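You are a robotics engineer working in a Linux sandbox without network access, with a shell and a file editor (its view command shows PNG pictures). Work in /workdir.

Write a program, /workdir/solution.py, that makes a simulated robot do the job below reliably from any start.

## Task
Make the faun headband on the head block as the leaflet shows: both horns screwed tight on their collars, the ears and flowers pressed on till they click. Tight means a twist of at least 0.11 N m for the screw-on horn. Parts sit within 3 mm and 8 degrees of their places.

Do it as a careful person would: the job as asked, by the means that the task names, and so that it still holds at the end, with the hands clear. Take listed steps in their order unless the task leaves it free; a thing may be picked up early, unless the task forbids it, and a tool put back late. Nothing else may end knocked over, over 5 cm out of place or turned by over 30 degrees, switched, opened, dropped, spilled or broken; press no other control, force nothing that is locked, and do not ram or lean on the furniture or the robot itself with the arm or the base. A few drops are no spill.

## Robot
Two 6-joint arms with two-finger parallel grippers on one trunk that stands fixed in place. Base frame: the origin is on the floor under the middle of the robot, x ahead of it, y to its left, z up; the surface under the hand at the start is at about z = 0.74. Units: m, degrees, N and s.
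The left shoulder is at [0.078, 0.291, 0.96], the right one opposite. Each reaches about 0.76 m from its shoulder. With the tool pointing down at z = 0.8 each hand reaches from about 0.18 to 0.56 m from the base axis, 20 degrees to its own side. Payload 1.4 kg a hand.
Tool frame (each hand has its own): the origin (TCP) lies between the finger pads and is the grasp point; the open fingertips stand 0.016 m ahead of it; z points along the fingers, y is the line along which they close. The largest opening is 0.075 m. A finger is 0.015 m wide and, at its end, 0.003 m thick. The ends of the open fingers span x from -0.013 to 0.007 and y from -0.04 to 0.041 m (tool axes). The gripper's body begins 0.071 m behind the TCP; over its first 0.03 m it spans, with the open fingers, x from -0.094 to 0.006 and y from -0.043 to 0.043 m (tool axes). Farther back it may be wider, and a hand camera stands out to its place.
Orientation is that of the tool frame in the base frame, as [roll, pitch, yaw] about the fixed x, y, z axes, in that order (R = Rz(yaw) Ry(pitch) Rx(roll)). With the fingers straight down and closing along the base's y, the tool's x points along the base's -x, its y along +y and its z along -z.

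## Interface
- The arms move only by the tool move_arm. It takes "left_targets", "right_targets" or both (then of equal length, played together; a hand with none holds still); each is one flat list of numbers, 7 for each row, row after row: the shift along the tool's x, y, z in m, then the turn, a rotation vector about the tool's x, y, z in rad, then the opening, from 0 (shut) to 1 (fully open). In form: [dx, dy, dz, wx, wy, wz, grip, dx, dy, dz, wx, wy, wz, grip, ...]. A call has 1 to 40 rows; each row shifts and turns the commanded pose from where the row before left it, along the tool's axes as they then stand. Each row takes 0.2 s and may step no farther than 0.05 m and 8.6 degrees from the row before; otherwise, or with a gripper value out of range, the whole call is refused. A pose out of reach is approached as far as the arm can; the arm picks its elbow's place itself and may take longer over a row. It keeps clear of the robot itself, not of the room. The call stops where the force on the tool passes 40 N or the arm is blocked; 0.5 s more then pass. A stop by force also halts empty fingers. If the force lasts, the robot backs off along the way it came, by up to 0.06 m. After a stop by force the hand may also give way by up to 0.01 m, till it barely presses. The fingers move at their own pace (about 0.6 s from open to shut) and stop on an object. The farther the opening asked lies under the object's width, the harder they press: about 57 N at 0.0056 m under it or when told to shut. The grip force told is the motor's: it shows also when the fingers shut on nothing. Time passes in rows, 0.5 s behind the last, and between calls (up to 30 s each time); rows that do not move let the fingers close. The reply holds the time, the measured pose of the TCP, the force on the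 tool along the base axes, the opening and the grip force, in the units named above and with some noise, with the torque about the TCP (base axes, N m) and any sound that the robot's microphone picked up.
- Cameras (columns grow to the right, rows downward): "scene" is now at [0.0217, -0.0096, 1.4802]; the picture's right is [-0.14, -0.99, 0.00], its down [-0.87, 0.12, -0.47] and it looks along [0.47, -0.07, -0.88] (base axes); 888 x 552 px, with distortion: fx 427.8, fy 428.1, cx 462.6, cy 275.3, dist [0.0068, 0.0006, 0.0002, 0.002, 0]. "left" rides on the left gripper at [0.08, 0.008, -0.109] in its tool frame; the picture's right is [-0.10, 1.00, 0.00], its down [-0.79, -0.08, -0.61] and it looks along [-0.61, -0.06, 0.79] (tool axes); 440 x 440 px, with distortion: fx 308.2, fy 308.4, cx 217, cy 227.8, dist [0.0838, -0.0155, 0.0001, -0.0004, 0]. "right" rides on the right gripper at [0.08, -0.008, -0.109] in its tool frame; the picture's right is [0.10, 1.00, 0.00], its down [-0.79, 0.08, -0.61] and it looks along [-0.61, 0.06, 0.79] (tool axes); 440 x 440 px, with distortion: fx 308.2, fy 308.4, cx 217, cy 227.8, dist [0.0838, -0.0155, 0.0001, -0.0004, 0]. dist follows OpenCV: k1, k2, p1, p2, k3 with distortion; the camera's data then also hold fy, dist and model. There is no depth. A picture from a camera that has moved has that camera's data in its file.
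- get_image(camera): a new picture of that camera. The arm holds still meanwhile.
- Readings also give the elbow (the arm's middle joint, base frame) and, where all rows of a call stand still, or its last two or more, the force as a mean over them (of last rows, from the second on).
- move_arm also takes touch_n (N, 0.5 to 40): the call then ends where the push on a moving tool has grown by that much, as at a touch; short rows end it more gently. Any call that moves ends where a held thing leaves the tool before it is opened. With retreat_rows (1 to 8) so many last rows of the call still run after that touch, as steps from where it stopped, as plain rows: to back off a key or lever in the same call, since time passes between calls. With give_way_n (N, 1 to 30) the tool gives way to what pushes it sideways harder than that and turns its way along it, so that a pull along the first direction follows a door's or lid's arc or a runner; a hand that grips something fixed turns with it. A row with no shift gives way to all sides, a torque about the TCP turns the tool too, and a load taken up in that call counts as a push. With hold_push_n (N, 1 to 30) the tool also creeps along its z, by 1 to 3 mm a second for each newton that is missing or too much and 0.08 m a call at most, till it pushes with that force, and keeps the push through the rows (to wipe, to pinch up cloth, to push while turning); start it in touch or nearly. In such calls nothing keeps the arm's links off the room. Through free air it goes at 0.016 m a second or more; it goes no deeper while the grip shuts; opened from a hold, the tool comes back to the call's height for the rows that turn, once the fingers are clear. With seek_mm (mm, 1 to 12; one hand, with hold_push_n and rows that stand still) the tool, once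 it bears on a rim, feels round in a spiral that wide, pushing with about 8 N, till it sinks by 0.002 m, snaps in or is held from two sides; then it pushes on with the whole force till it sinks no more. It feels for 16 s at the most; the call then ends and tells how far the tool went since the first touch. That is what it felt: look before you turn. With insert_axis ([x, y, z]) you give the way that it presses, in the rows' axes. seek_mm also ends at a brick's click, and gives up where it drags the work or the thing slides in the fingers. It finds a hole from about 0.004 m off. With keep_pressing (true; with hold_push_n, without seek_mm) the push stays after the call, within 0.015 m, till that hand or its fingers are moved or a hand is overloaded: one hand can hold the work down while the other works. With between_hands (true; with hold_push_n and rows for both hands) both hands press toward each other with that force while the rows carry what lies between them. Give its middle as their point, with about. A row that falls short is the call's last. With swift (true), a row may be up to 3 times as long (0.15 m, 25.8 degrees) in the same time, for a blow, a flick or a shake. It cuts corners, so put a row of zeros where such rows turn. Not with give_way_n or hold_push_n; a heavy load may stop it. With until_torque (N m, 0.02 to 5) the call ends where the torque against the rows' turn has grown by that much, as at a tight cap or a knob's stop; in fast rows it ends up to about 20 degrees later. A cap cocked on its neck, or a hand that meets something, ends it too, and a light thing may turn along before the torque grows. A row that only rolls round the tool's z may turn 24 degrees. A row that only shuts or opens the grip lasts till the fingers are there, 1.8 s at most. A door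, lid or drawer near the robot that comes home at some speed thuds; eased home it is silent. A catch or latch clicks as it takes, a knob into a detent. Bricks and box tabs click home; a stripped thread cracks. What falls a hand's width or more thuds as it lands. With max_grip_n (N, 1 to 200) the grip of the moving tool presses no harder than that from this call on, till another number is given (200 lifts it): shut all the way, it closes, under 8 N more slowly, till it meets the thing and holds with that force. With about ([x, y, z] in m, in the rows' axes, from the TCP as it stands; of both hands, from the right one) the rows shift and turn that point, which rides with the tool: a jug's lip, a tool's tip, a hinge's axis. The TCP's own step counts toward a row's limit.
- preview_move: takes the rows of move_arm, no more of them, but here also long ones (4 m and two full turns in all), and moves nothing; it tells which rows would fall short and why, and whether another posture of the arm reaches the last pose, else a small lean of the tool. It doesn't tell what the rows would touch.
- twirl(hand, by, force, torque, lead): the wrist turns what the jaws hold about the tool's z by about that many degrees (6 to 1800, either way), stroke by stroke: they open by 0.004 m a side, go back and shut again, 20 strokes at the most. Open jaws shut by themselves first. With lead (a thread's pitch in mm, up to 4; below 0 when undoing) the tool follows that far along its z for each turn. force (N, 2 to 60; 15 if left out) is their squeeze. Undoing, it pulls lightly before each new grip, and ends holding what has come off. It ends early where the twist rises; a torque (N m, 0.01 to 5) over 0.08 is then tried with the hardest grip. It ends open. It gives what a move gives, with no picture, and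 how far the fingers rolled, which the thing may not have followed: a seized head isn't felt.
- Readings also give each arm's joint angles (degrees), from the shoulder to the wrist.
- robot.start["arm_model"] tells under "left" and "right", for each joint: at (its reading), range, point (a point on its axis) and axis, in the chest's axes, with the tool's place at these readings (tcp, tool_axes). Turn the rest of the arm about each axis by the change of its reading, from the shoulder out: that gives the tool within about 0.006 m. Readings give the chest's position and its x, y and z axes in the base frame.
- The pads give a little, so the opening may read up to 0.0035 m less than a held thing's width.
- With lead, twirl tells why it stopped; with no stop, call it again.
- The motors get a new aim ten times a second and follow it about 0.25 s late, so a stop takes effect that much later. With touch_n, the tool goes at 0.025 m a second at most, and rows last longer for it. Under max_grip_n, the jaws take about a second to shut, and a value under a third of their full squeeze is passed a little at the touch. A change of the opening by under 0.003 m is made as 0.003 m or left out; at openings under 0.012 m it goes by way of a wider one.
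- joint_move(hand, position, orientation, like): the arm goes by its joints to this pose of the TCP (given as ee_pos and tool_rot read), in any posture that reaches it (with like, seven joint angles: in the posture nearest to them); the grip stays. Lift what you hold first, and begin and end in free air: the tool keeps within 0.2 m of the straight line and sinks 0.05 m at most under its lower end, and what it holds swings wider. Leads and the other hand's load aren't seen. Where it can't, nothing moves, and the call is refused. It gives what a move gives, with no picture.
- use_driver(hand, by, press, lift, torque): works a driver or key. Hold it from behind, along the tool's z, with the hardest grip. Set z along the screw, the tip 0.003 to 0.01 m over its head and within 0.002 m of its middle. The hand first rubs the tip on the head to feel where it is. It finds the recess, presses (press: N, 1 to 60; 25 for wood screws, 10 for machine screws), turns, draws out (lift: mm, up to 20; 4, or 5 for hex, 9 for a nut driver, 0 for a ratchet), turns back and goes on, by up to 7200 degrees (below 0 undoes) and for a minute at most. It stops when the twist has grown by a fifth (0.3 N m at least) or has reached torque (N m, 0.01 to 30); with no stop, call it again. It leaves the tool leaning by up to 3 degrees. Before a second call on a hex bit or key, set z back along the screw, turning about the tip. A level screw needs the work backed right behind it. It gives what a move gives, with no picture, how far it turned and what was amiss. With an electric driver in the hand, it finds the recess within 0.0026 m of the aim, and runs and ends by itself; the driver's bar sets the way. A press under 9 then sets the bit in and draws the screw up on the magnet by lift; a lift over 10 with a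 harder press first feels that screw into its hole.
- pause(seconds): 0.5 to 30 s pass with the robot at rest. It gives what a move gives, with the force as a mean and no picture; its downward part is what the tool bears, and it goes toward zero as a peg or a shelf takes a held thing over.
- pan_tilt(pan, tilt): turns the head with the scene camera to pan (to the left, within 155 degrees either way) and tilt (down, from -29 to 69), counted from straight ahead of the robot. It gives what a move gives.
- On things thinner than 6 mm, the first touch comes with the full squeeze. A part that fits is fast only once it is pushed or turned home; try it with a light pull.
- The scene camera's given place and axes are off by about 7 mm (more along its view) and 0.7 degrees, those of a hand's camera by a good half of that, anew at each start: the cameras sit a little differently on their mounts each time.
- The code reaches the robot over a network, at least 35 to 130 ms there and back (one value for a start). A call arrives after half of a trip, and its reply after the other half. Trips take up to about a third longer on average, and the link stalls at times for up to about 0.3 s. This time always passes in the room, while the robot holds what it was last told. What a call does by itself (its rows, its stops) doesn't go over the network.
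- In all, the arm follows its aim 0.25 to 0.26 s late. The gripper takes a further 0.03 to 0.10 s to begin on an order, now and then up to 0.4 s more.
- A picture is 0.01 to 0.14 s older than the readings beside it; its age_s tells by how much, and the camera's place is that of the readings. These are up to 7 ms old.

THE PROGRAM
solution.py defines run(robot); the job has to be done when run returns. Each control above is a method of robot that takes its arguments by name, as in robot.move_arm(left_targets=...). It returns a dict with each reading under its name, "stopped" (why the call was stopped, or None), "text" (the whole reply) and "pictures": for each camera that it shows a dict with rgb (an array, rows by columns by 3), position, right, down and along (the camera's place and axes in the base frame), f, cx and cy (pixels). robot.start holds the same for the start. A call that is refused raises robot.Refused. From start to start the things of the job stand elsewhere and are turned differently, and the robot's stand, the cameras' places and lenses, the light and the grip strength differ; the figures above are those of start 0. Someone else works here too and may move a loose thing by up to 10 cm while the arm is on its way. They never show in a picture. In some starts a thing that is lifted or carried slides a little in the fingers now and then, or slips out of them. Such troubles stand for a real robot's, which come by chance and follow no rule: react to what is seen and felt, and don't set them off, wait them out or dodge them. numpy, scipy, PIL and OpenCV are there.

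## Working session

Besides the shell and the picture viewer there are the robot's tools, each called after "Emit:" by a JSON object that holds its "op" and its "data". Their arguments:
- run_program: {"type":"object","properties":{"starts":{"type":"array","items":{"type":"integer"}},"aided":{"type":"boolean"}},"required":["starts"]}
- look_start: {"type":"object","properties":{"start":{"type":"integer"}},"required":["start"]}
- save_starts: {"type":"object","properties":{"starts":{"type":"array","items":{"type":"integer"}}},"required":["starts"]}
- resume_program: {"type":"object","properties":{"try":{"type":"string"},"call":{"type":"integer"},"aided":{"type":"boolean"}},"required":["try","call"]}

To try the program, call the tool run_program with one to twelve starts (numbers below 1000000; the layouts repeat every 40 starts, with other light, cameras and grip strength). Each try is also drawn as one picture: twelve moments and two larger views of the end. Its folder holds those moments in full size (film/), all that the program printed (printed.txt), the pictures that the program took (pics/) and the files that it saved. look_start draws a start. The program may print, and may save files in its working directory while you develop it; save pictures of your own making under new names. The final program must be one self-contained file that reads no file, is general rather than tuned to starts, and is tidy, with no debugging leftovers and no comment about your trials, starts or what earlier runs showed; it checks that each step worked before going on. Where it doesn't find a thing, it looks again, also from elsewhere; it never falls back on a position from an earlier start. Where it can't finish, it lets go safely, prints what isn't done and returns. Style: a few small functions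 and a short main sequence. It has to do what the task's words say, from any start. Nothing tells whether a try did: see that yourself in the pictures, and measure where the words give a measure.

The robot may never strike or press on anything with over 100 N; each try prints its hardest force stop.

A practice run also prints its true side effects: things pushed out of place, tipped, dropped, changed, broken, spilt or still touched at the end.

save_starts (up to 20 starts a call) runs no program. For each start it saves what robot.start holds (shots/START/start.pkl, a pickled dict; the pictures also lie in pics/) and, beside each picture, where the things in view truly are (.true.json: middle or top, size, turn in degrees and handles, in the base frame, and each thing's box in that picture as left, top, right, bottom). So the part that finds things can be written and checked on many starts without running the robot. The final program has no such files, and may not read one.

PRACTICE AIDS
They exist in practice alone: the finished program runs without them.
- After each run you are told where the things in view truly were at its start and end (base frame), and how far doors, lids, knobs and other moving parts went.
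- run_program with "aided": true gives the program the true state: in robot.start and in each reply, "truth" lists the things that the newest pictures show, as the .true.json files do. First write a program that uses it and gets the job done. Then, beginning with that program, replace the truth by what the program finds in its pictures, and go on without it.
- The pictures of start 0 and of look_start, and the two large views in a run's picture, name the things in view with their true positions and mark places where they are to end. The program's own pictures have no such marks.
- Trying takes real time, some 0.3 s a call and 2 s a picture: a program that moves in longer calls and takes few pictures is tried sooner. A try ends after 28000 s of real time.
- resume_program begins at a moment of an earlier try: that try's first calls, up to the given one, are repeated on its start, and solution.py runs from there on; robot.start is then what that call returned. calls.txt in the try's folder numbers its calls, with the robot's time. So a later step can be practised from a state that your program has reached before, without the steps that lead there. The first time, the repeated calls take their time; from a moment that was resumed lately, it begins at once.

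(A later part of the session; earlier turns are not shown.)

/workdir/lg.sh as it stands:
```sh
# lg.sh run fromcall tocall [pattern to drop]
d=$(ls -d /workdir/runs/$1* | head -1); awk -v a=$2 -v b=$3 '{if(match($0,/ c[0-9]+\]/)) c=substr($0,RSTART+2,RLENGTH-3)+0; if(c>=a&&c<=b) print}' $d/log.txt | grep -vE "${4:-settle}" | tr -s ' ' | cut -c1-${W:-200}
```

View /workdir/runs/024_start7/film.png

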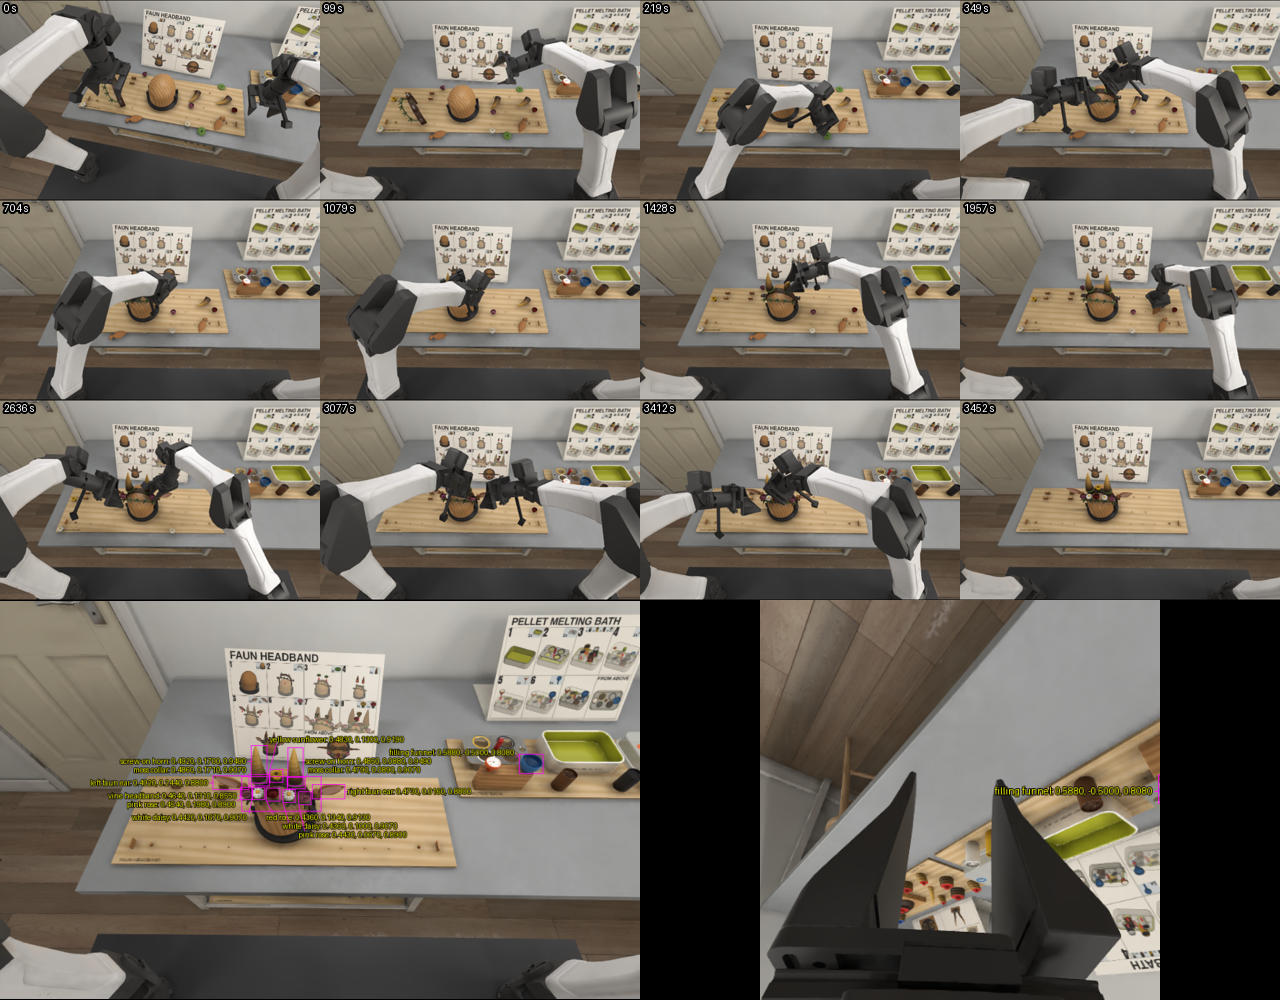

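```bash
cd /workdir; W=150 sh lg.sh 024_start7 0 1600 "settle|   off|fingers| pic|force|adopt|GRABBED" | sed 's/ head / h/; s/ band / b/' | cut -c1-140
```

```text
[ 119.3 c45] CHECKPOINT survey
[ 134.6 c50] PLAN headband left w6 [ 0.61 0.35 -0.71] seat 0
[ 159.8 c63] PLAN headband left w6 [ 0.62 0.35 -0.7 ] seat 0
[ 185.8 c79] LOWER headband None [ 0.1 -0. 0.1 0.1 0.2 -0.2] b[ 0.1 -0. 0.1 0.1 0.2 -0.2] h[-0.1 0.2 -0.3]
[ 190.0 c83] IS_HOME headband True [ 0. -0.1 0. 0.1 0.3 -0.1] b[ 0. -0.1 0. 0.1 0.3 -0.1] h[ 0. 0.1 -0.2]
[ 190.0 c83] CHECKPOINT headband cpu 37
[ 214.1 c90] PLAN left collar left w40 [ 0.26 -0. -0.97] seat -90
[ 231.5 c99] PLAN left collar left w40 [ 0.2 0.05 -0.98] seat -90
[ 270.8 c123] LOWER left collar None [ -0.6 1.2 -89.1 -0.4 -0.2 1.1] b[ 0.1 -0. -0.1 -0.2 0.3 -0.2] h[ 0.2 0.2 -0.1]
[ 275.4 c127] IS_HOME left collar True [ -0.1 1.3 -89.6 -0.4 -0.2 0.8] b[ 0.1 -0. 0. -0.2 0.1 -0.1] h[ 0.1 0.2 -0.2]
[ 275.4 c127] CHECKPOINT left collar cpu 51
[ 289.9 c132] PLAN right collar right w40 [ 0.68 -0.18 -0.71] seat 75
[ 311.3 c145] PLAN right collar right w40 [ 0.71 -0.17 -0.68] seat 75
[ 344.1 c164] LOWER right collar None [-0.7 -0.2 74.7 0.4 0.2 0.6] b[ 0.1 0.1 -0. 0. 0.5 -0.3] h[ 0.2 0.2 -0.3]
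[ 348.5 c168] IS_HOME right collar True [-0.9 -0.6 74.2 0.4 0.1 0.6] b[ 0.1 0.1 -0. 0.1 0.5 -0.4] h[ 0.2 0.3 -0.3]
[ 348.5 c168] CHECKPOINT right collar cpu 63
[ 368.2 c174] PLAN left horn right w32 [ 0.43 0.75 -0.5 ] table | right w32 [ 0.22 0.84 -0.5 ] seat 0
[ 404.9 c187] PLAN left horn right w32 [ 0.46 0.73 -0.51] table | right w32 [ 0.22 0.84 -0.5 ] seat 0
[ 435.5 c197] PLAN left horn right w32 [ 0.22 0.84 -0.5 ] seat 0
[ 455.4 c206] PLAN left horn right w32 [ 0.19 0.84 -0.51] seat 0
[ 479.0 c219] LOWER left horn None [-0.6 0.2 -0.2 0.3 0.2 6.5] b[ 0.7 -0.3 -0.1 -0.5 0.5 0.2] h[ 0.2 -0.4 0.2]
[ 493.8 c225] IS_HOME left horn False [ -1.5 0.5 -75.1 1.5 0. 6.3] b[ 0.3 -0.3 -0.2 -0.3 0.3 0.2] h[-0.1 -0.5 0.2]
[ 533.9 c238] STROKE left horn False [ -0.9 0.3 -75. 0.1 0.3 6.5] b[-0.1 -0.2 0.1 -0. 0.2 0. ] h[ 0.2 -0.5 -0. ]
[ 552.4 c244] STROKE left horn False [ -0.7 0.2 -75.2 0. 0.4 6.3] b[-0.5 -0.3 0. 0. -0.2 0.1] h[ 0.2 -0.6 -0. ]
[ 570.9 c251] STROKE left horn False [ -0.6 0.2 -75.5 0.1 0.4 6.1] b[-0.2 -0.2 0.1 0.1 -0.9 0.6] h[ 0.3 -0.5 0. ]
[ 589.2 c257] STROKE left horn False [ -0.5 0.1 -75.7 0. 0.6 5.7] b[-0.2 -0.2 0. 0.2 -0.9 0.3] h[ 0.3 -0.6 0. ]
[ 606.2 c263] STROKE left horn False [ -0.4 0.1 -75.8 -0. 0.6 5.4] b[-0.2 -0.1 -0. 0.2 -1.1 0.4] h[ 0.2 -0.6 0.1]
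[ 623.8 c269] STROKE left horn False [ -0.4 -0. -75.9 0.1 0.6 5.2] b[-0.4 -0.2 -0. 0.2 -1.3 0.6] h[ 0.2 -0.4 0.1]
[ 641.4 c275] STROKE left horn False [ -0.3 -0. -76. 0.1 0.7 4.9] b[-0.2 -0.2 0. 0.2 -1.3 0.5] h[ 0.3 -0.5 0.3]
[ 661.7 c283] STROKE left horn False [ -0.2 -0.1 -76.1 0.1 0.7 4.6] b[-0.2 -0.3 0. 0.2 -1.3 0.4] h[ 0.3 -0.5 0.5]
[ 682.0 c291] STROKE left horn False [ -0.2 -0.2 -76.1 0.1 0.8 4.1] b[-0.1 -0.3 0. 0.1 -1.1 0.2] h[ 0.3 -0.5 0.3]
[ 699.1 c297] STROKE left horn False [ -0.2 -0.1 -76.2 0.1 0.9 4.2] b[-0.2 -0.2 0. 0.1 -1. 0.2] h[ 0.4 -0.4 0.3]
[ 719.5 c305] STROKE left horn False [ -0.2 -0.2 -76.3 0.2 0.9 3.8] b[-0.1 -0.2 0. 0.2 -1.1 0.4] h[ 0.3 -0.4 0.4]
[ 738.4 c312] STROKE left horn False [ -0.2 -0.3 -76.4 0.3 1. 3.3] b[ 0. -0.2 -0.1 0.2 -1.2 0.3] h[ 0.1 -0.4 0.4]
[ 758.5 c320] STROKE left horn False [ -0.1 -0.3 -76.4 0.2 1. 3.2] b[-0.2 -0.3 -0. 0.2 -1.3 0.3] h[ 0.2 -0.5 0.4]
[ 779.0 c328] STROKE left horn False [ -0.1 -0.4 -76.5 0.3 1.1 2.6] b[-0.1 -0.2 0.1 0.1 -1.4 0.4] h[ 0.3 -0.7 0.4]
[ 799.3 c336] STROKE left horn False [ -0.1 -0.4 -76.5 0.3 1.1 2.3] b[-0. -0.3 0.1 0.1 -1.3 0.3] h[ 0.3 -0.7 0.4]
[ 819.5 c344] STROKE left horn False [ -0.1 -0.4 -76.5 0.3 1.1 2.1] b[-0. -0.2 0. 0.2 -1.3 0.4] h[ 0.3 -0.5 0.3]
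[ 844.6 c353] STROKE left horn False [ -0.1 -0.3 -76.4 0.3 1.1 1.5] b[-0.2 -0.2 -0. 0.1 -1. 0.2] h[ 0.4 -0.3 0.2]
[ 866.2 c360] TEXT move_arm None ["left hand out of reach, approached as far as the arm can: row 1 (row 1: the arm can't take that pose from
[ 871.9 c362] STROKE left horn False [ -0.1 -0.3 -76.6 0.5 1.1 1.9] b[ 0.1 -0.2 -0. 0. -0.7 0. ] h[ 0.4 -0.3 0.2]
[ 888.1 c368] TEXT move_arm stopped in row 10 (left hand): the held thing left the tool; the commanded pose is now the measured one ['stoppe
[ 893.6 c372] STROKE left horn False [ -0.2 -0.3 -76.5 0.6 1. 1.9] b[ 1.6 0.8 -0.4 -0. 0.2 0.4] h[-1.7 -0.1 0.7]
[ 920.1 c381] STROKE left horn False [ -0.2 -0.4 -76.6 0.6 1.1 1.9] b[ 0.4 0.1 -0.5 0.3 0.1 0.3] h[-3.9 0.7 1.7]
[ 946.7 c390] STROKE left horn False [ -0.2 -0.4 -76.6 0.7 1.1 1.8] b[ 0.3 -0. -0.2 0.4 -0.5 0.6] h[-4.4 1.5 2.5]
[ 971.7 c398] STROKE left horn False [ -0.1 -0.5 -76.7 0.7 1.3 1.7] b[ 0.1 -0.1 -0.2 0.4 -0.5 0.4] h[-4.6 1.8 2.9]
[ 998.5 c407] STROKE left horn False [ -0.1 -0.6 -76.7 0.7 1.4 1.7] b[ 0.2 -0.2 -0.1 0.4 -0.4 0.2] h[-4.8 1.9 3.3]
[1024.7 c416] STROKE left horn False [ -0.1 -0.6 -76.8 0.8 1.5 2. ] b[ 0.1 -0.2 -0.1 0.4 -0.4 0.1] h[-5. 2.1 3.5]
[1052.3 c425] STROKE left horn False [ -0.1 -0.7 -76.8 0.9 1.5 2. ] b[ 0.1 -0.1 -0. 0.3 -0.4 0. ] h[-4.9 2.2 3.5]
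[1079.2 c434] STROKE left horn False [ -0.1 -0.7 -76.8 1. 1.6 2.1] b[ 0.4 -0. -0.1 0.3 -0.4 0. ] h[-5. 2.2 3.7]
[1103.4 c441] STROKE left horn False [ -0. -0.7 -76.9 1.1 1.6 2.2] b[ 0.2 -0.1 -0.1 0.3 -0.4 -0. ] h[-5.1 2.3 3.8]
[1106.3 c444] IS_HOME left horn True [-0.3 -0.2 0.3 -0.1 0.6 0.3] b[ 0.3 -0.1 -0. 0.2 -0.3 -0.2] h[-5.1 2.3 3.9]
[1106.3 c444] CHECKPOINT left horn cpu 136
[1124.5 c450] PLAN right horn right w32 [ 0. 1. -0.] table | right w32 [ 0. 0.97 -0.26] seat 0
[1157.2 c460] PLAN right horn right w32 [0.04 1. 0.03] table | right w32 [ 0. 0.97 -0.26] seat 0
[1190.8 c470] PLAN right horn right w32 [ 0. 0.97 -0.26] seat 0
[1215.0 c482] TEXT move_arm stopped in row 7 (right hand): the held thing left the tool; the commanded pose is now the measured one ['stoppe
[1215.9 c483] PRINT right horn: the right arm was stopped: stopped in row 7 (right hand): the held thing left the tool; the commanded pose i
[1242.5 c490] PLAN right horn right w32 [ 0.48 0.84 -0.26] seat 0
[1262.5 c500] PLAN right horn right w32 [ 0.48 0.85 -0.24] seat 0
[1290.6 c517] LOWER right horn None [ 0.5 -0. -0. -0.6 -0.1 6.4] b[-0.1 -0. -0.1 -0.1 -0. -0.3] h[-5.2 3.3 4.5]
[1305.2 c523] IS_HOME right horn False [ 0.7 -0.3 -78.7 1.2 -0.4 7.4] b[ 0.3 -0. -0.1 -0.2 0.2 -0.5] h[-5.1 3. 4.3]
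[1337.3 c534] STROKE right horn False [ 0.9 -0.2 -82.2 -0.5 0.1 6.5] b[ 0. -0.1 -0. -0.1 0.1 -0.2] h[-5.1 2.9 4.4]
[1355.3 c540] STROKE right horn False [ 0.9 -0.2 -82.4 -0.3 0.2 6.7] b[ 0.1 -0.2 0.1 -0.2 0. -0.2] h[-5. 3. 4.4]
[1372.1 c546] STROKE right horn False [ 0.8 -0.2 -82.4 -0.3 0.2 6.3] b[ 0. -0.1 0.1 -0.1 0.1 -0.2] h[-5.1 3.1 4.5]
[1389.1 c552] STROKE right horn False [ 0.8 -0.2 -82.4 -0.3 0.2 5.7] b[-0. -0.1 0. -0.2 -0. -0.1] h[-5.1 3.1 4.5]
[1407.8 c559] STROKE right horn False [ 0.8 -0.2 -82.5 -0.2 0.3 5.7] b[-0. -0.1 0.1 -0.2 0. -0.2] h[-5. 3.2 4.7]
[1427.9 c567] STROKE right horn False [ 0.9 -0.2 -82.5 -0.5 0.3 5.2] b[ 0.1 -0.1 0.1 -0.1 -0.2 -0.2] h[-4.9 3.3 4.6]
[1446.8 c574] STROKE right horn False [ 1. -0.3 -82.6 -0.6 0.4 5. ] b[ 0. -0.1 0.1 -0.1 -0.2 -0.2] h[-4.9 3.3 4.7]
[1467.0 c582] STROKE right horn False [ 1. -0.4 -82.7 -0.5 0.5 4.9] b[ 0.1 -0.1 -0. -0.1 -0.2 -0.2] h[-5. 3.3 4.7]
[1487.1 c590] STROKE right horn False [ 1. -0.4 -82.7 -0.5 0.5 4.9] b[ 0.1 -0.1 0. -0.2 -0.2 -0.2] h[-5.1 3.3 4.6]
[1507.1 c598] STROKE right horn False [ 1.2 -0.4 -82.9 -0.8 0.4 9.2] b[ 0. -0.1 0.1 -0.1 -0.3 -0.2] h[-5. 3.3 4.6]
[1527.1 c606] STROKE right horn False [ 1.2 -0.3 -83. -0.9 0.4 10.5] b[-0. -0. 0.1 -0.2 -0.4 -0.2] h[-4.9 3.3 4.7]
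[1547.4 c614] STROKE right horn False [ 1.1 -0.3 -83. -0.9 0.4 10.5] b[ 0. -0. 0. -0.2 -0.4 -0.2] h[-4.9 3.2 4.8]
[1567.9 c622] STROKE right horn False [ 1.3 -0.2 -83.1 -1. 0.4 9.7] b[ 0. -0. 0. -0.2 -0.4 -0.3] h[-5. 3.1 4.9]
[1587.7 c630] STROKE right horn False [ 1.2 -0. -83.2 -1.1 0.3 9.6] b[ 0.1 -0. 0.1 -0.1 -0.3 -0.3] h[-4.9 3.2 5. ]
[1607.4 c638] STROKE right horn False [ 1.2 0.1 -83.2 -1.2 0.2 9.2] b[-0.1 0. 0.1 -0.2 -0.3 -0.3] h[-4.9 3.1 5.1]
[1628.1 c646] STROKE right horn False [ 1.3 -0. -83.3 -1.1 0.3 8.9] b[ 0. -0. -0. -0.2 -0.3 -0.3] h[-5. 3. 5.2]
[1647.6 c654] STROKE right horn False [ 1.3 -0.1 -83.5 -1.1 0.4 9. ] b[-0. -0.1 0. -0.1 -0.1 -0.3] h[-5. 3.1 5.4]
[1674.3 c663] STROKE right horn False [ 1.3 -0.1 -83.5 -1.1 0.4 9. ] b[-0.1 -0.1 0. -0.1 -0.2 -0.3] h[-5.1 3. 5.4]
[1702.2 c672] STROKE right horn False [ 1.3 -0.1 -83.5 -1.2 0.4 9. ] b[-0.1 -0.1 0. -0.1 -0.2 -0.3] h[-5.1 2.9 5.5]
[1728.8 c681] STROKE right horn False [ 1.3 -0.3 -83.6 -1.1 0.6 9.1] b[-0.1 -0.1 0.1 -0.2 -0.3 -0.3] h[-5. 2.9 5.4]
[1741.9 c686] TEXT move_arm stopped in row 14 (right hand): the torque grew by the amount asked; the commanded pose is now the measured one 
[1745.6 c690] STROKE right horn True [ 1.4 -0.3 -83.2 -1.1 0.7 8.9] b[ 0.1 0. 0. -0.1 -0.1 -0.4] h[-5.1 2.9 5.5]
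[1770.6 c697] STROKE right horn False [ 1.4 -0.3 -82.8 -1.1 0.9 8.8] b[-0.2 -0.1 0. -0.4 -0.3 -0.3] h[-5.1 2.8 5.4]
[1784.5 c702] TEXT move_arm stopped in row 16 (right hand): the torque grew by the amount asked; the commanded pose is now the measured one 
[1788.4 c706] STROKE right horn True [ 1.5 -0.3 -83.1 -1.1 1. 8.9] b[ 0.1 -0.1 0.1 -0.1 -0.4 -0.3] h[-5.1 2.7 5.4]
[1815.1 c715] STROKE right horn False [ 1.4 -0.2 -83. -1.1 1.1 8.9] b[-0.1 -0.1 0. -0.3 -0.4 -0.3] h[-5.2 2.7 5.5]
[1827.9 c720] TEXT move_arm stopped in row 15 (right hand): the torque grew by the amount asked; the commanded pose is now the measured one 
[1831.6 c724] STROKE right horn True [ 1.5 -0.2 -83.2 -1.2 1.2 8.9] b[ 0.1 -0.1 0.1 -0.1 -0.4 -0.3] h[-5.1 2.7 5.4]
[1845.1 c729] TEXT move_arm stopped in row 17 (right hand): the torque grew by the amount asked; the commanded pose is now the measured one 
[1849.0 c733] STROKE right horn True [ 1.6 -0.2 -83.2 -1.3 1.2 8.8] b[ 0.1 -0.1 0. -0.1 -0.4 -0.3] h[-5.1 2.6 5.5]
[1851.9 c736] IS_HOME right horn True [-0.2 -1.4 -1.8 -0.7 1.2 -0.3] b[-0.1 0. -0. -0.1 -0.3 -0.2] h[-5.2 2.5 5.5]
[1851.9 c736] CHECKPOINT right horn cpu 221
[1867.8 c741] PLAN left ear right w22 [-0.87 -0.5 0. ] table | right w22 [-0.87 0.5 0. ] air | left w37 [ 0.26 -0.86 -0.45] seat 0
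[1901.3 c752] PLAN left ear right w22 [-0.87 -0.5 -0.02] table | right w22 [-0.87 0.5 0. ] air | left w37 [ 0.26 -0.86 -0.45] seat 0
[1938.0 c763] PLAN left ear right w22 [-0.97 0.26 0. ] air | left w37 [ 0.26 -0.86 -0.45] seat 0
[1965.3 c775] PLAN left ear right w22 [-0.96 0.28 -0.02] air | left w37 [ 0.26 -0.86 -0.45] seat 0
[1986.3 c779] PLAN left ear left w37 [ 0.26 -0.86 -0.45] seat 0
[2015.4 c795] PLAN left ear left w37 [ 0.28 -0.85 -0.45] seat 0
[2084.9 c840] LOWER left ear None [-0.6 1.1 -0.1 -0.3 0.5 2.5] b[ 0.2 -0.3 0.3 -0.1 -0.3 -0.3] h[-5.4 3.1 4.9]
[2089.7 c844] IS_HOME left ear True [-0.1 5.7 1. -0.4 -0. 2.3] b[ 0.1 -0.3 0.5 -0. -0.3 -0.3] h[-5.5 3. 4.7]
[2089.7 c844] TOUCH left ear left 0 [-0.68 0.7 -0.22 0.25 -0.07 -0.97]
[2117.5 c856] TEXT move_arm None ['heard: snap']
[2118.8 c857] pushed [ -0.32 -2.45 -13.78] [-0.28 -0.41 -0.94] [-0.9 0.2 0.2] heard: snap
[2118.8 c857] PRESS left ear None [ 0.6 5.8 1.3 -0.2 -0.2 2.3] b[ 0.2 -0.3 0.4 -0.1 -0.2 -0.2] h[-5.5 3.1 4.8]
[2120.8 c860] IS_HOME left ear True [ 2. 2.8 1.4 -0.6 -0.3 0.6] b[ 0.3 -0.2 0.3 -0. -0.2 -0.1] h[-5.6 3.1 4.9]
[2120.8 c860] CHECKPOINT left ear cpu 274
[2144.0 c866] PLAN right ear right w22 [-1. 0. 0.] table | left w22 [-0.71 -0.71 0. ] air | right w37 [ 0.71 0.63 -0.33] seat 0
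[2169.6 c876] PLAN right ear right w22 [-1. -0.02 -0. ] table | left w22 [-0.71 -0.71 0. ] air | right w37 [ 0.71 0.63 -0.33] seat 0
[2200.7 c886] PLAN right ear left w22 [-0.71 -0.71 0. ] air | right w37 [ 0.71 0.63 -0.33] seat 0
[2240.2 c900] PLAN right ear left w22 [-0.71 -0.71 0.04] air | right w37 [ 0.71 0.63 -0.33] seat 0
[2260.4 c904] PLAN right ear right w37 [ 0.71 0.63 -0.33] seat 0
[2291.4 c918] PLAN right ear right w37 [ 0.7 0.64 -0.31] seat 0
[2321.0 c939] LOWER right ear None [ 0.7 -0.2 0.2 -0.2 0.2 7.6] b[ 0.1 -0.2 0.1 -0.2 0.2 -0.1] h[-5.7 3. 5.2]
[2325.5 c943] IS_HOME right ear True [-0.6 0.5 -2.5 0.2 0.1 1.7] b[ 0.1 -0.2 0.1 -0.2 0.2 -0. ] h[-5.7 3. 5.2]
[2325.5 c943] TOUCH right ear right 0 [ 0.68 0.68 0.26 0.18 0.18 -0.97]
[2346.8 c952] TEXT move_arm None ['heard: snap']
[2348.1 c953] pushed [ 0.1 2.5 -13.77] [-0.03 0.39 -0.91] [0.1 0. 0. ] heard: snap
[2348.1 c953] PRESS right ear None [ 0.2 0.5 -3. -0.1 0. 1.6] b[ 0.1 -0.2 0. -0.2 0.4 0. ] h[-5.6 3. 5.1]
[2350.1 c956] IS_HOME right ear True [ 1. 0.7 -3.4 -0.5 -0. 0.3] b[-0.1 -0.2 -0. -0.1 0.6 0. ] h[-5.5 3. 5. ]
[2350.1 c956] CHECKPOINT right ear cpu 329
[2365.4 c961] PRINT left pink rose: it is not where it was ['inspect']
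[2386.2 c967] PLAN left pink rose left w27 [-0. -0.26 -0.97] seat 15
[2409.6 c980] PLAN left pink rose left w27 [ 0. -0.31 -0.95] seat 15
[2458.5 c1009] LOWER left pink rose None [-0.3 0.2 15.5 -0.2 0.5 2. ] b[-0. -0.1 -0. -0. 0.3 0.1] h[-5.8 3. 4.6]
[2462.1 c1010] TEXT move_arm None ['heard: snap']
[2463.3 c1011] pushed [ 3.57 -0.35 -13.53] [-0.61 0.05 -1.63] [-0.3 0.4 0.2] heard: snap
[2463.3 c1011] PRESS left pink rose None [ 0.1 0.5 15.7 -0.9 0.5 0.4] b[-0. -0.1 -0. -0. 0.3 0.1] h[-5.8 3. 4.6]
[2466.4 c1015] IS_HOME left pink rose True [-0.5 -1. 14.7 0. 0.3 0.5] b[-0. -0.1 0.2 0. 0.2 0.1] h[-5.9 3. 4.7]
[2466.4 c1015] CHECKPOINT left pink rose cpu 347
[2482.9 c1020] TOUCH right pink rose right 27 [ 0.73 0.65 0.22 -0.02 0.34 -0.94]
[2518.1 c1030] PLAN right pink rose right w27 [-0. 0.34 -0.94] seat 0
[2636.0 c1106] PRINT right pink rose: the right arm cannot reach that far ['carry', 'set_on', 'lower', 'line']
[2636.0 c1106] PLAN right pink rose right w27 [-0.11 0.3 -0.95] table | right w27 [ 0.68 -0.18 -0.71] seat 75
[2675.0 c1117] PLAN right pink rose right w27 [ 0.35 0.61 -0.71] seat 0
[2696.7 c1129] PLAN right pink rose right w27 [ 0.39 0.57 -0.72] seat 15
[2767.6 c1180] LOWER right pink rose None [ 0.2 0.4 15.3 -0.5 -1.2 2.1] b[ 0.1 0.2 -0.2 0.5 0.8 -0.3] h[-5.2 3. 5.5]
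[2771.2 c1181] TEXT move_arm None ['heard: snap']
[2772.4 c1182] pushed [ 3.52 -0.22 -13.55] [-0.34 -0.17 -1.41] [-0. 0.1 0. ] heard: snap
[2772.4 c1182] PRESS right pink rose None [ 0.3 0.5 15.4 -0.8 -1.4 0.7] b[ 0.1 0.2 -0.2 0.5 0.8 -0.3] h[-5.2 3. 5.5]
[2775.5 c1186] IS_HOME right pink rose True [ 0.6 -0.6 15.7 -0.5 -1. 0.5] b[ 0.1 0.2 0.1 0.5 0.6 -0.3] h[-5. 3. 5.5]
[2775.5 c1186] CHECKPOINT right pink rose cpu 426
[2791.3 c1191] PLAN left daisy left w27 [ 0.48 -0.13 -0.87] seat 15
[2812.0 c1203] PLAN left daisy left w27 [ 0.49 -0.15 -0.86] seat 30
[2875.9 c1243] LOWER left daisy None [ 4.4 1.9 30.4 -0.7 0.2 2.1] b[ 0.2 0.1 0. 0.6 -0.3 -0.2] h[-5. 2.7 5.6]
[2880.1 c1244] TEXT move_arm None ['heard: snap']
[2881.4 c1245] pushed [ 3.95 -0.26 -13.43] [ 0.33 0.42 -2.59] [0.1 0.3 0.1] heard: snap
[2881.4 c1245] PRESS left daisy None [ 4.8 1.8 30.5 -0.4 0.7 -0.4] b[ 0.2 0.1 0. 0.6 -0.3 -0.2] h[-5. 2.7 5.6]
[2884.7 c1249] IS_HOME left daisy True [-1.5 -0.2 31.3 0.1 0.2 0.2] b[ 0.3 0.1 -0. 0.6 -0. -0.1] h[-5.1 2.8 5.6]
[2884.7 c1249] CHECKPOINT left daisy cpu 444
[2910.3 c1256] PLAN right daisy left w27 [ 0. -0.5 -0.87] seat 75
[2930.6 c1268] PLAN right daisy left w27 [-0. -0.48 -0.88] seat 75
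[3086.7 c1376] LOWER right daisy None [ 0.6 1. 75.4 -0.5 0.4 3.2] b[ 0.1 0.2 -0.4 0.6 0.6 -0.1] h[-5. 2.8 5.6]
[3090.9 c1377] TEXT move_arm None ['heard: snap']
[3092.1 c1378] pushed [ 3.99 -0.22 -13.42] [ 0.61 0.01 -1.36] [-0.2 0.1 0. ] heard: snap
[3092.1 c1378] PRESS right daisy None [ 0.7 1.2 75.4 0.1 0.4 1.8] b[ 0.1 0.2 -0.4 0.6 0.6 -0.1] h[-5. 2.8 5.6]
[3095.2 c1382] IS_HOME right daisy True [-2.3 1.6 75.4 -0.3 -0.1 1.1] b[ 0.2 0.3 -0.4 0.6 0.5 -0.1] h[-5.1 2.8 5.5]
[3095.2 c1382] CHECKPOINT right daisy cpu 479
[3112.6 c1388] PLAN sunflower left w27 [ 0.35 0.61 -0.71] seat -60
[3136.0 c1401] PLAN sunflower left w27 [ 0.34 0.57 -0.74] seat -60
[3284.8 c1502] LOWER sunflower None [ -3. 0.3 -61. -1.3 0.5 4.1] b[ 1.7 0.3 -0. 0.1 0.5 -0.1] h[-5.2 2.9 5.6]
[3289.1 c1503] TEXT move_arm None ['heard: snap']
[3290.9 c1504] pushed [ -0.1 0.09 -14. ] [-2.55 0.26 -3.79] [-0. 1. -0.2] heard: snap
[3290.9 c1504] PRESS sunflower None [ -2. 0.5 -61.2 -3.9 0.5 0.3] b[ 1.7 0.3 -0. 0.1 0.5 -0.1] h[-5.2 2.9 5.6]
[3294.0 c1508] IS_HOME sunflower True [ -2.5 -0. -61.4 -1.5 0.1 1. ] b[-3.8 0.2 0.1 0.4 0.5 0.7] h[-5.3 3.3 5.8]
[3294.0 c1508] CHECKPOINT sunflower cpu 509
[3313.7 c1513] PLAN red rose right w27 [ 0.35 0.61 -0.71] seat 15
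[3334.3 c1523] PLAN red rose right w27 [ 0.35 0.6 -0.72] seat 15
[3398.9 c1566] LOWER red rose None [ 0.4 0.1 15.4 -0.1 1.4 6.4] b[-3.4 -0.1 0.3 0.1 0.9 0.6] h[-5.6 3.2 5.4]
[3403.1 c1567] TEXT move_arm None ['heard: snap']
[3404.3 c1568] pushed [ 4.93 -0.41 -13.1 ] [-0.04 -1.79 -5.7 ] [-0.9 0.2 -0.3] heard: snap
[3404.3 c1568] PRESS red rose None [ 0.6 1. 15.1 -0.3 -0.6 0.7] b[-3.4 -0.1 0.3 0.1 0.9 0.6] h[-5.6 3.2 5.4]
[3407.4 c1572] IS_HOME red rose True [ 0.4 1.6 14.4 -0.3 -0.4 0.3] b[-3.3 -0.2 0.4 0.1 0. 0.7] h[-5.6 3.2 5.2]
[3407.4 c1572] CHECKPOINT red rose cpu 534
[3407.4 c1574] TOUCH left horn left 32 [ 0.71 0.71 0. 0.5 -0.5 -0.71]
[3444.1 c1591] STRAIGHT [ 0.5 -0.3 1. -0.1 -0.2 -0. ] [np.float64(-0.0), np.float64(0.8), np.float64(0.9), np.float64(0.3), np.float64(0.3),
[3444.1 c1591] PRINT The faun headband is made. []
```

```bash
cd /workdir && for s in 7 2; do echo start $s; for f in $(ls -tr runs/024_start$s/ck*.pkl); do c=$(basename $f .pkl | sed s/ck//); echo "$(date -r $f +%H:%M:%S) $(grep " c$c\] CHECKPOINT" runs/024_start$s/log.txt)"; done; grep -c " pic" runs/024_start$s/log.txt; done; df -h /workdir | tail -n 1; du -sh runs
```

```text
start 7
22:16:20 [ 119.3 c45] CHECKPOINT survey
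22:17:55 [ 190.0 c83] CHECKPOINT headband cpu 37
22:19:42 [ 275.4 c127] CHECKPOINT left collar cpu 51
22:21:19 [ 348.5 c168] CHECKPOINT right collar cpu 63
22:51:24 [1106.3 c444] CHECKPOINT left horn cpu 136
23:18:12 [1851.9 c736] CHECKPOINT right horn cpu 221
23:25:10 [2120.8 c860] CHECKPOINT left ear cpu 274
23:30:27 [2350.1 c956] CHECKPOINT right ear cpu 329
23:32:58 [2466.4 c1015] CHECKPOINT left pink rose cpu 347
23:40:56 [2775.5 c1186] CHECKPOINT right pink rose cpu 426
23:43:31 [2884.7 c1249] CHECKPOINT left daisy cpu 444
23:48:45 [3095.2 c1382] CHECKPOINT right daisy cpu 479
23:53:35 [3294.0 c1508] CHECKPOINT sunflower cpu 509
23:56:09 [3407.4 c1572] CHECKPOINT red rose cpu 534
422
start 2
22:16:17 [ 114.5 c45] CHECKPOINT survey
22:17:47 [ 180.5 c80] CHECKPOINT headband cpu 37
22:19:57 [ 272.7 c129] CHECKPOINT right collar cpu 56
22:21:28 [ 345.4 c166] CHECKPOINT left collar cpu 70
22:47:30 [1011.8 c415] CHECKPOINT left horn cpu 127
23:08:25 [1505.5 c604] CHECKPOINT right horn cpu 164
23:57:31 [3491.3 c1850] CHECKPOINT right ear cpu 484
00:18:29 [4428.2 c2511] CHECKPOINT left pink rose cpu 587
00:25:15 [4691.7 c2684] CHECKPOINT right pink rose cpu 640
00:36:12 [5094.9 c2934] CHECKPOINT left daisy cpu 714
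00:41:00 [5308.4 c3031] CHECKPOINT right daisy cpu 759
01:39:56 [7693.1 c4651] CHECKPOINT red rose cpu 1128
1061
/dev/vda        252G  6.8G   75G   9% /
5.0G	runs
```

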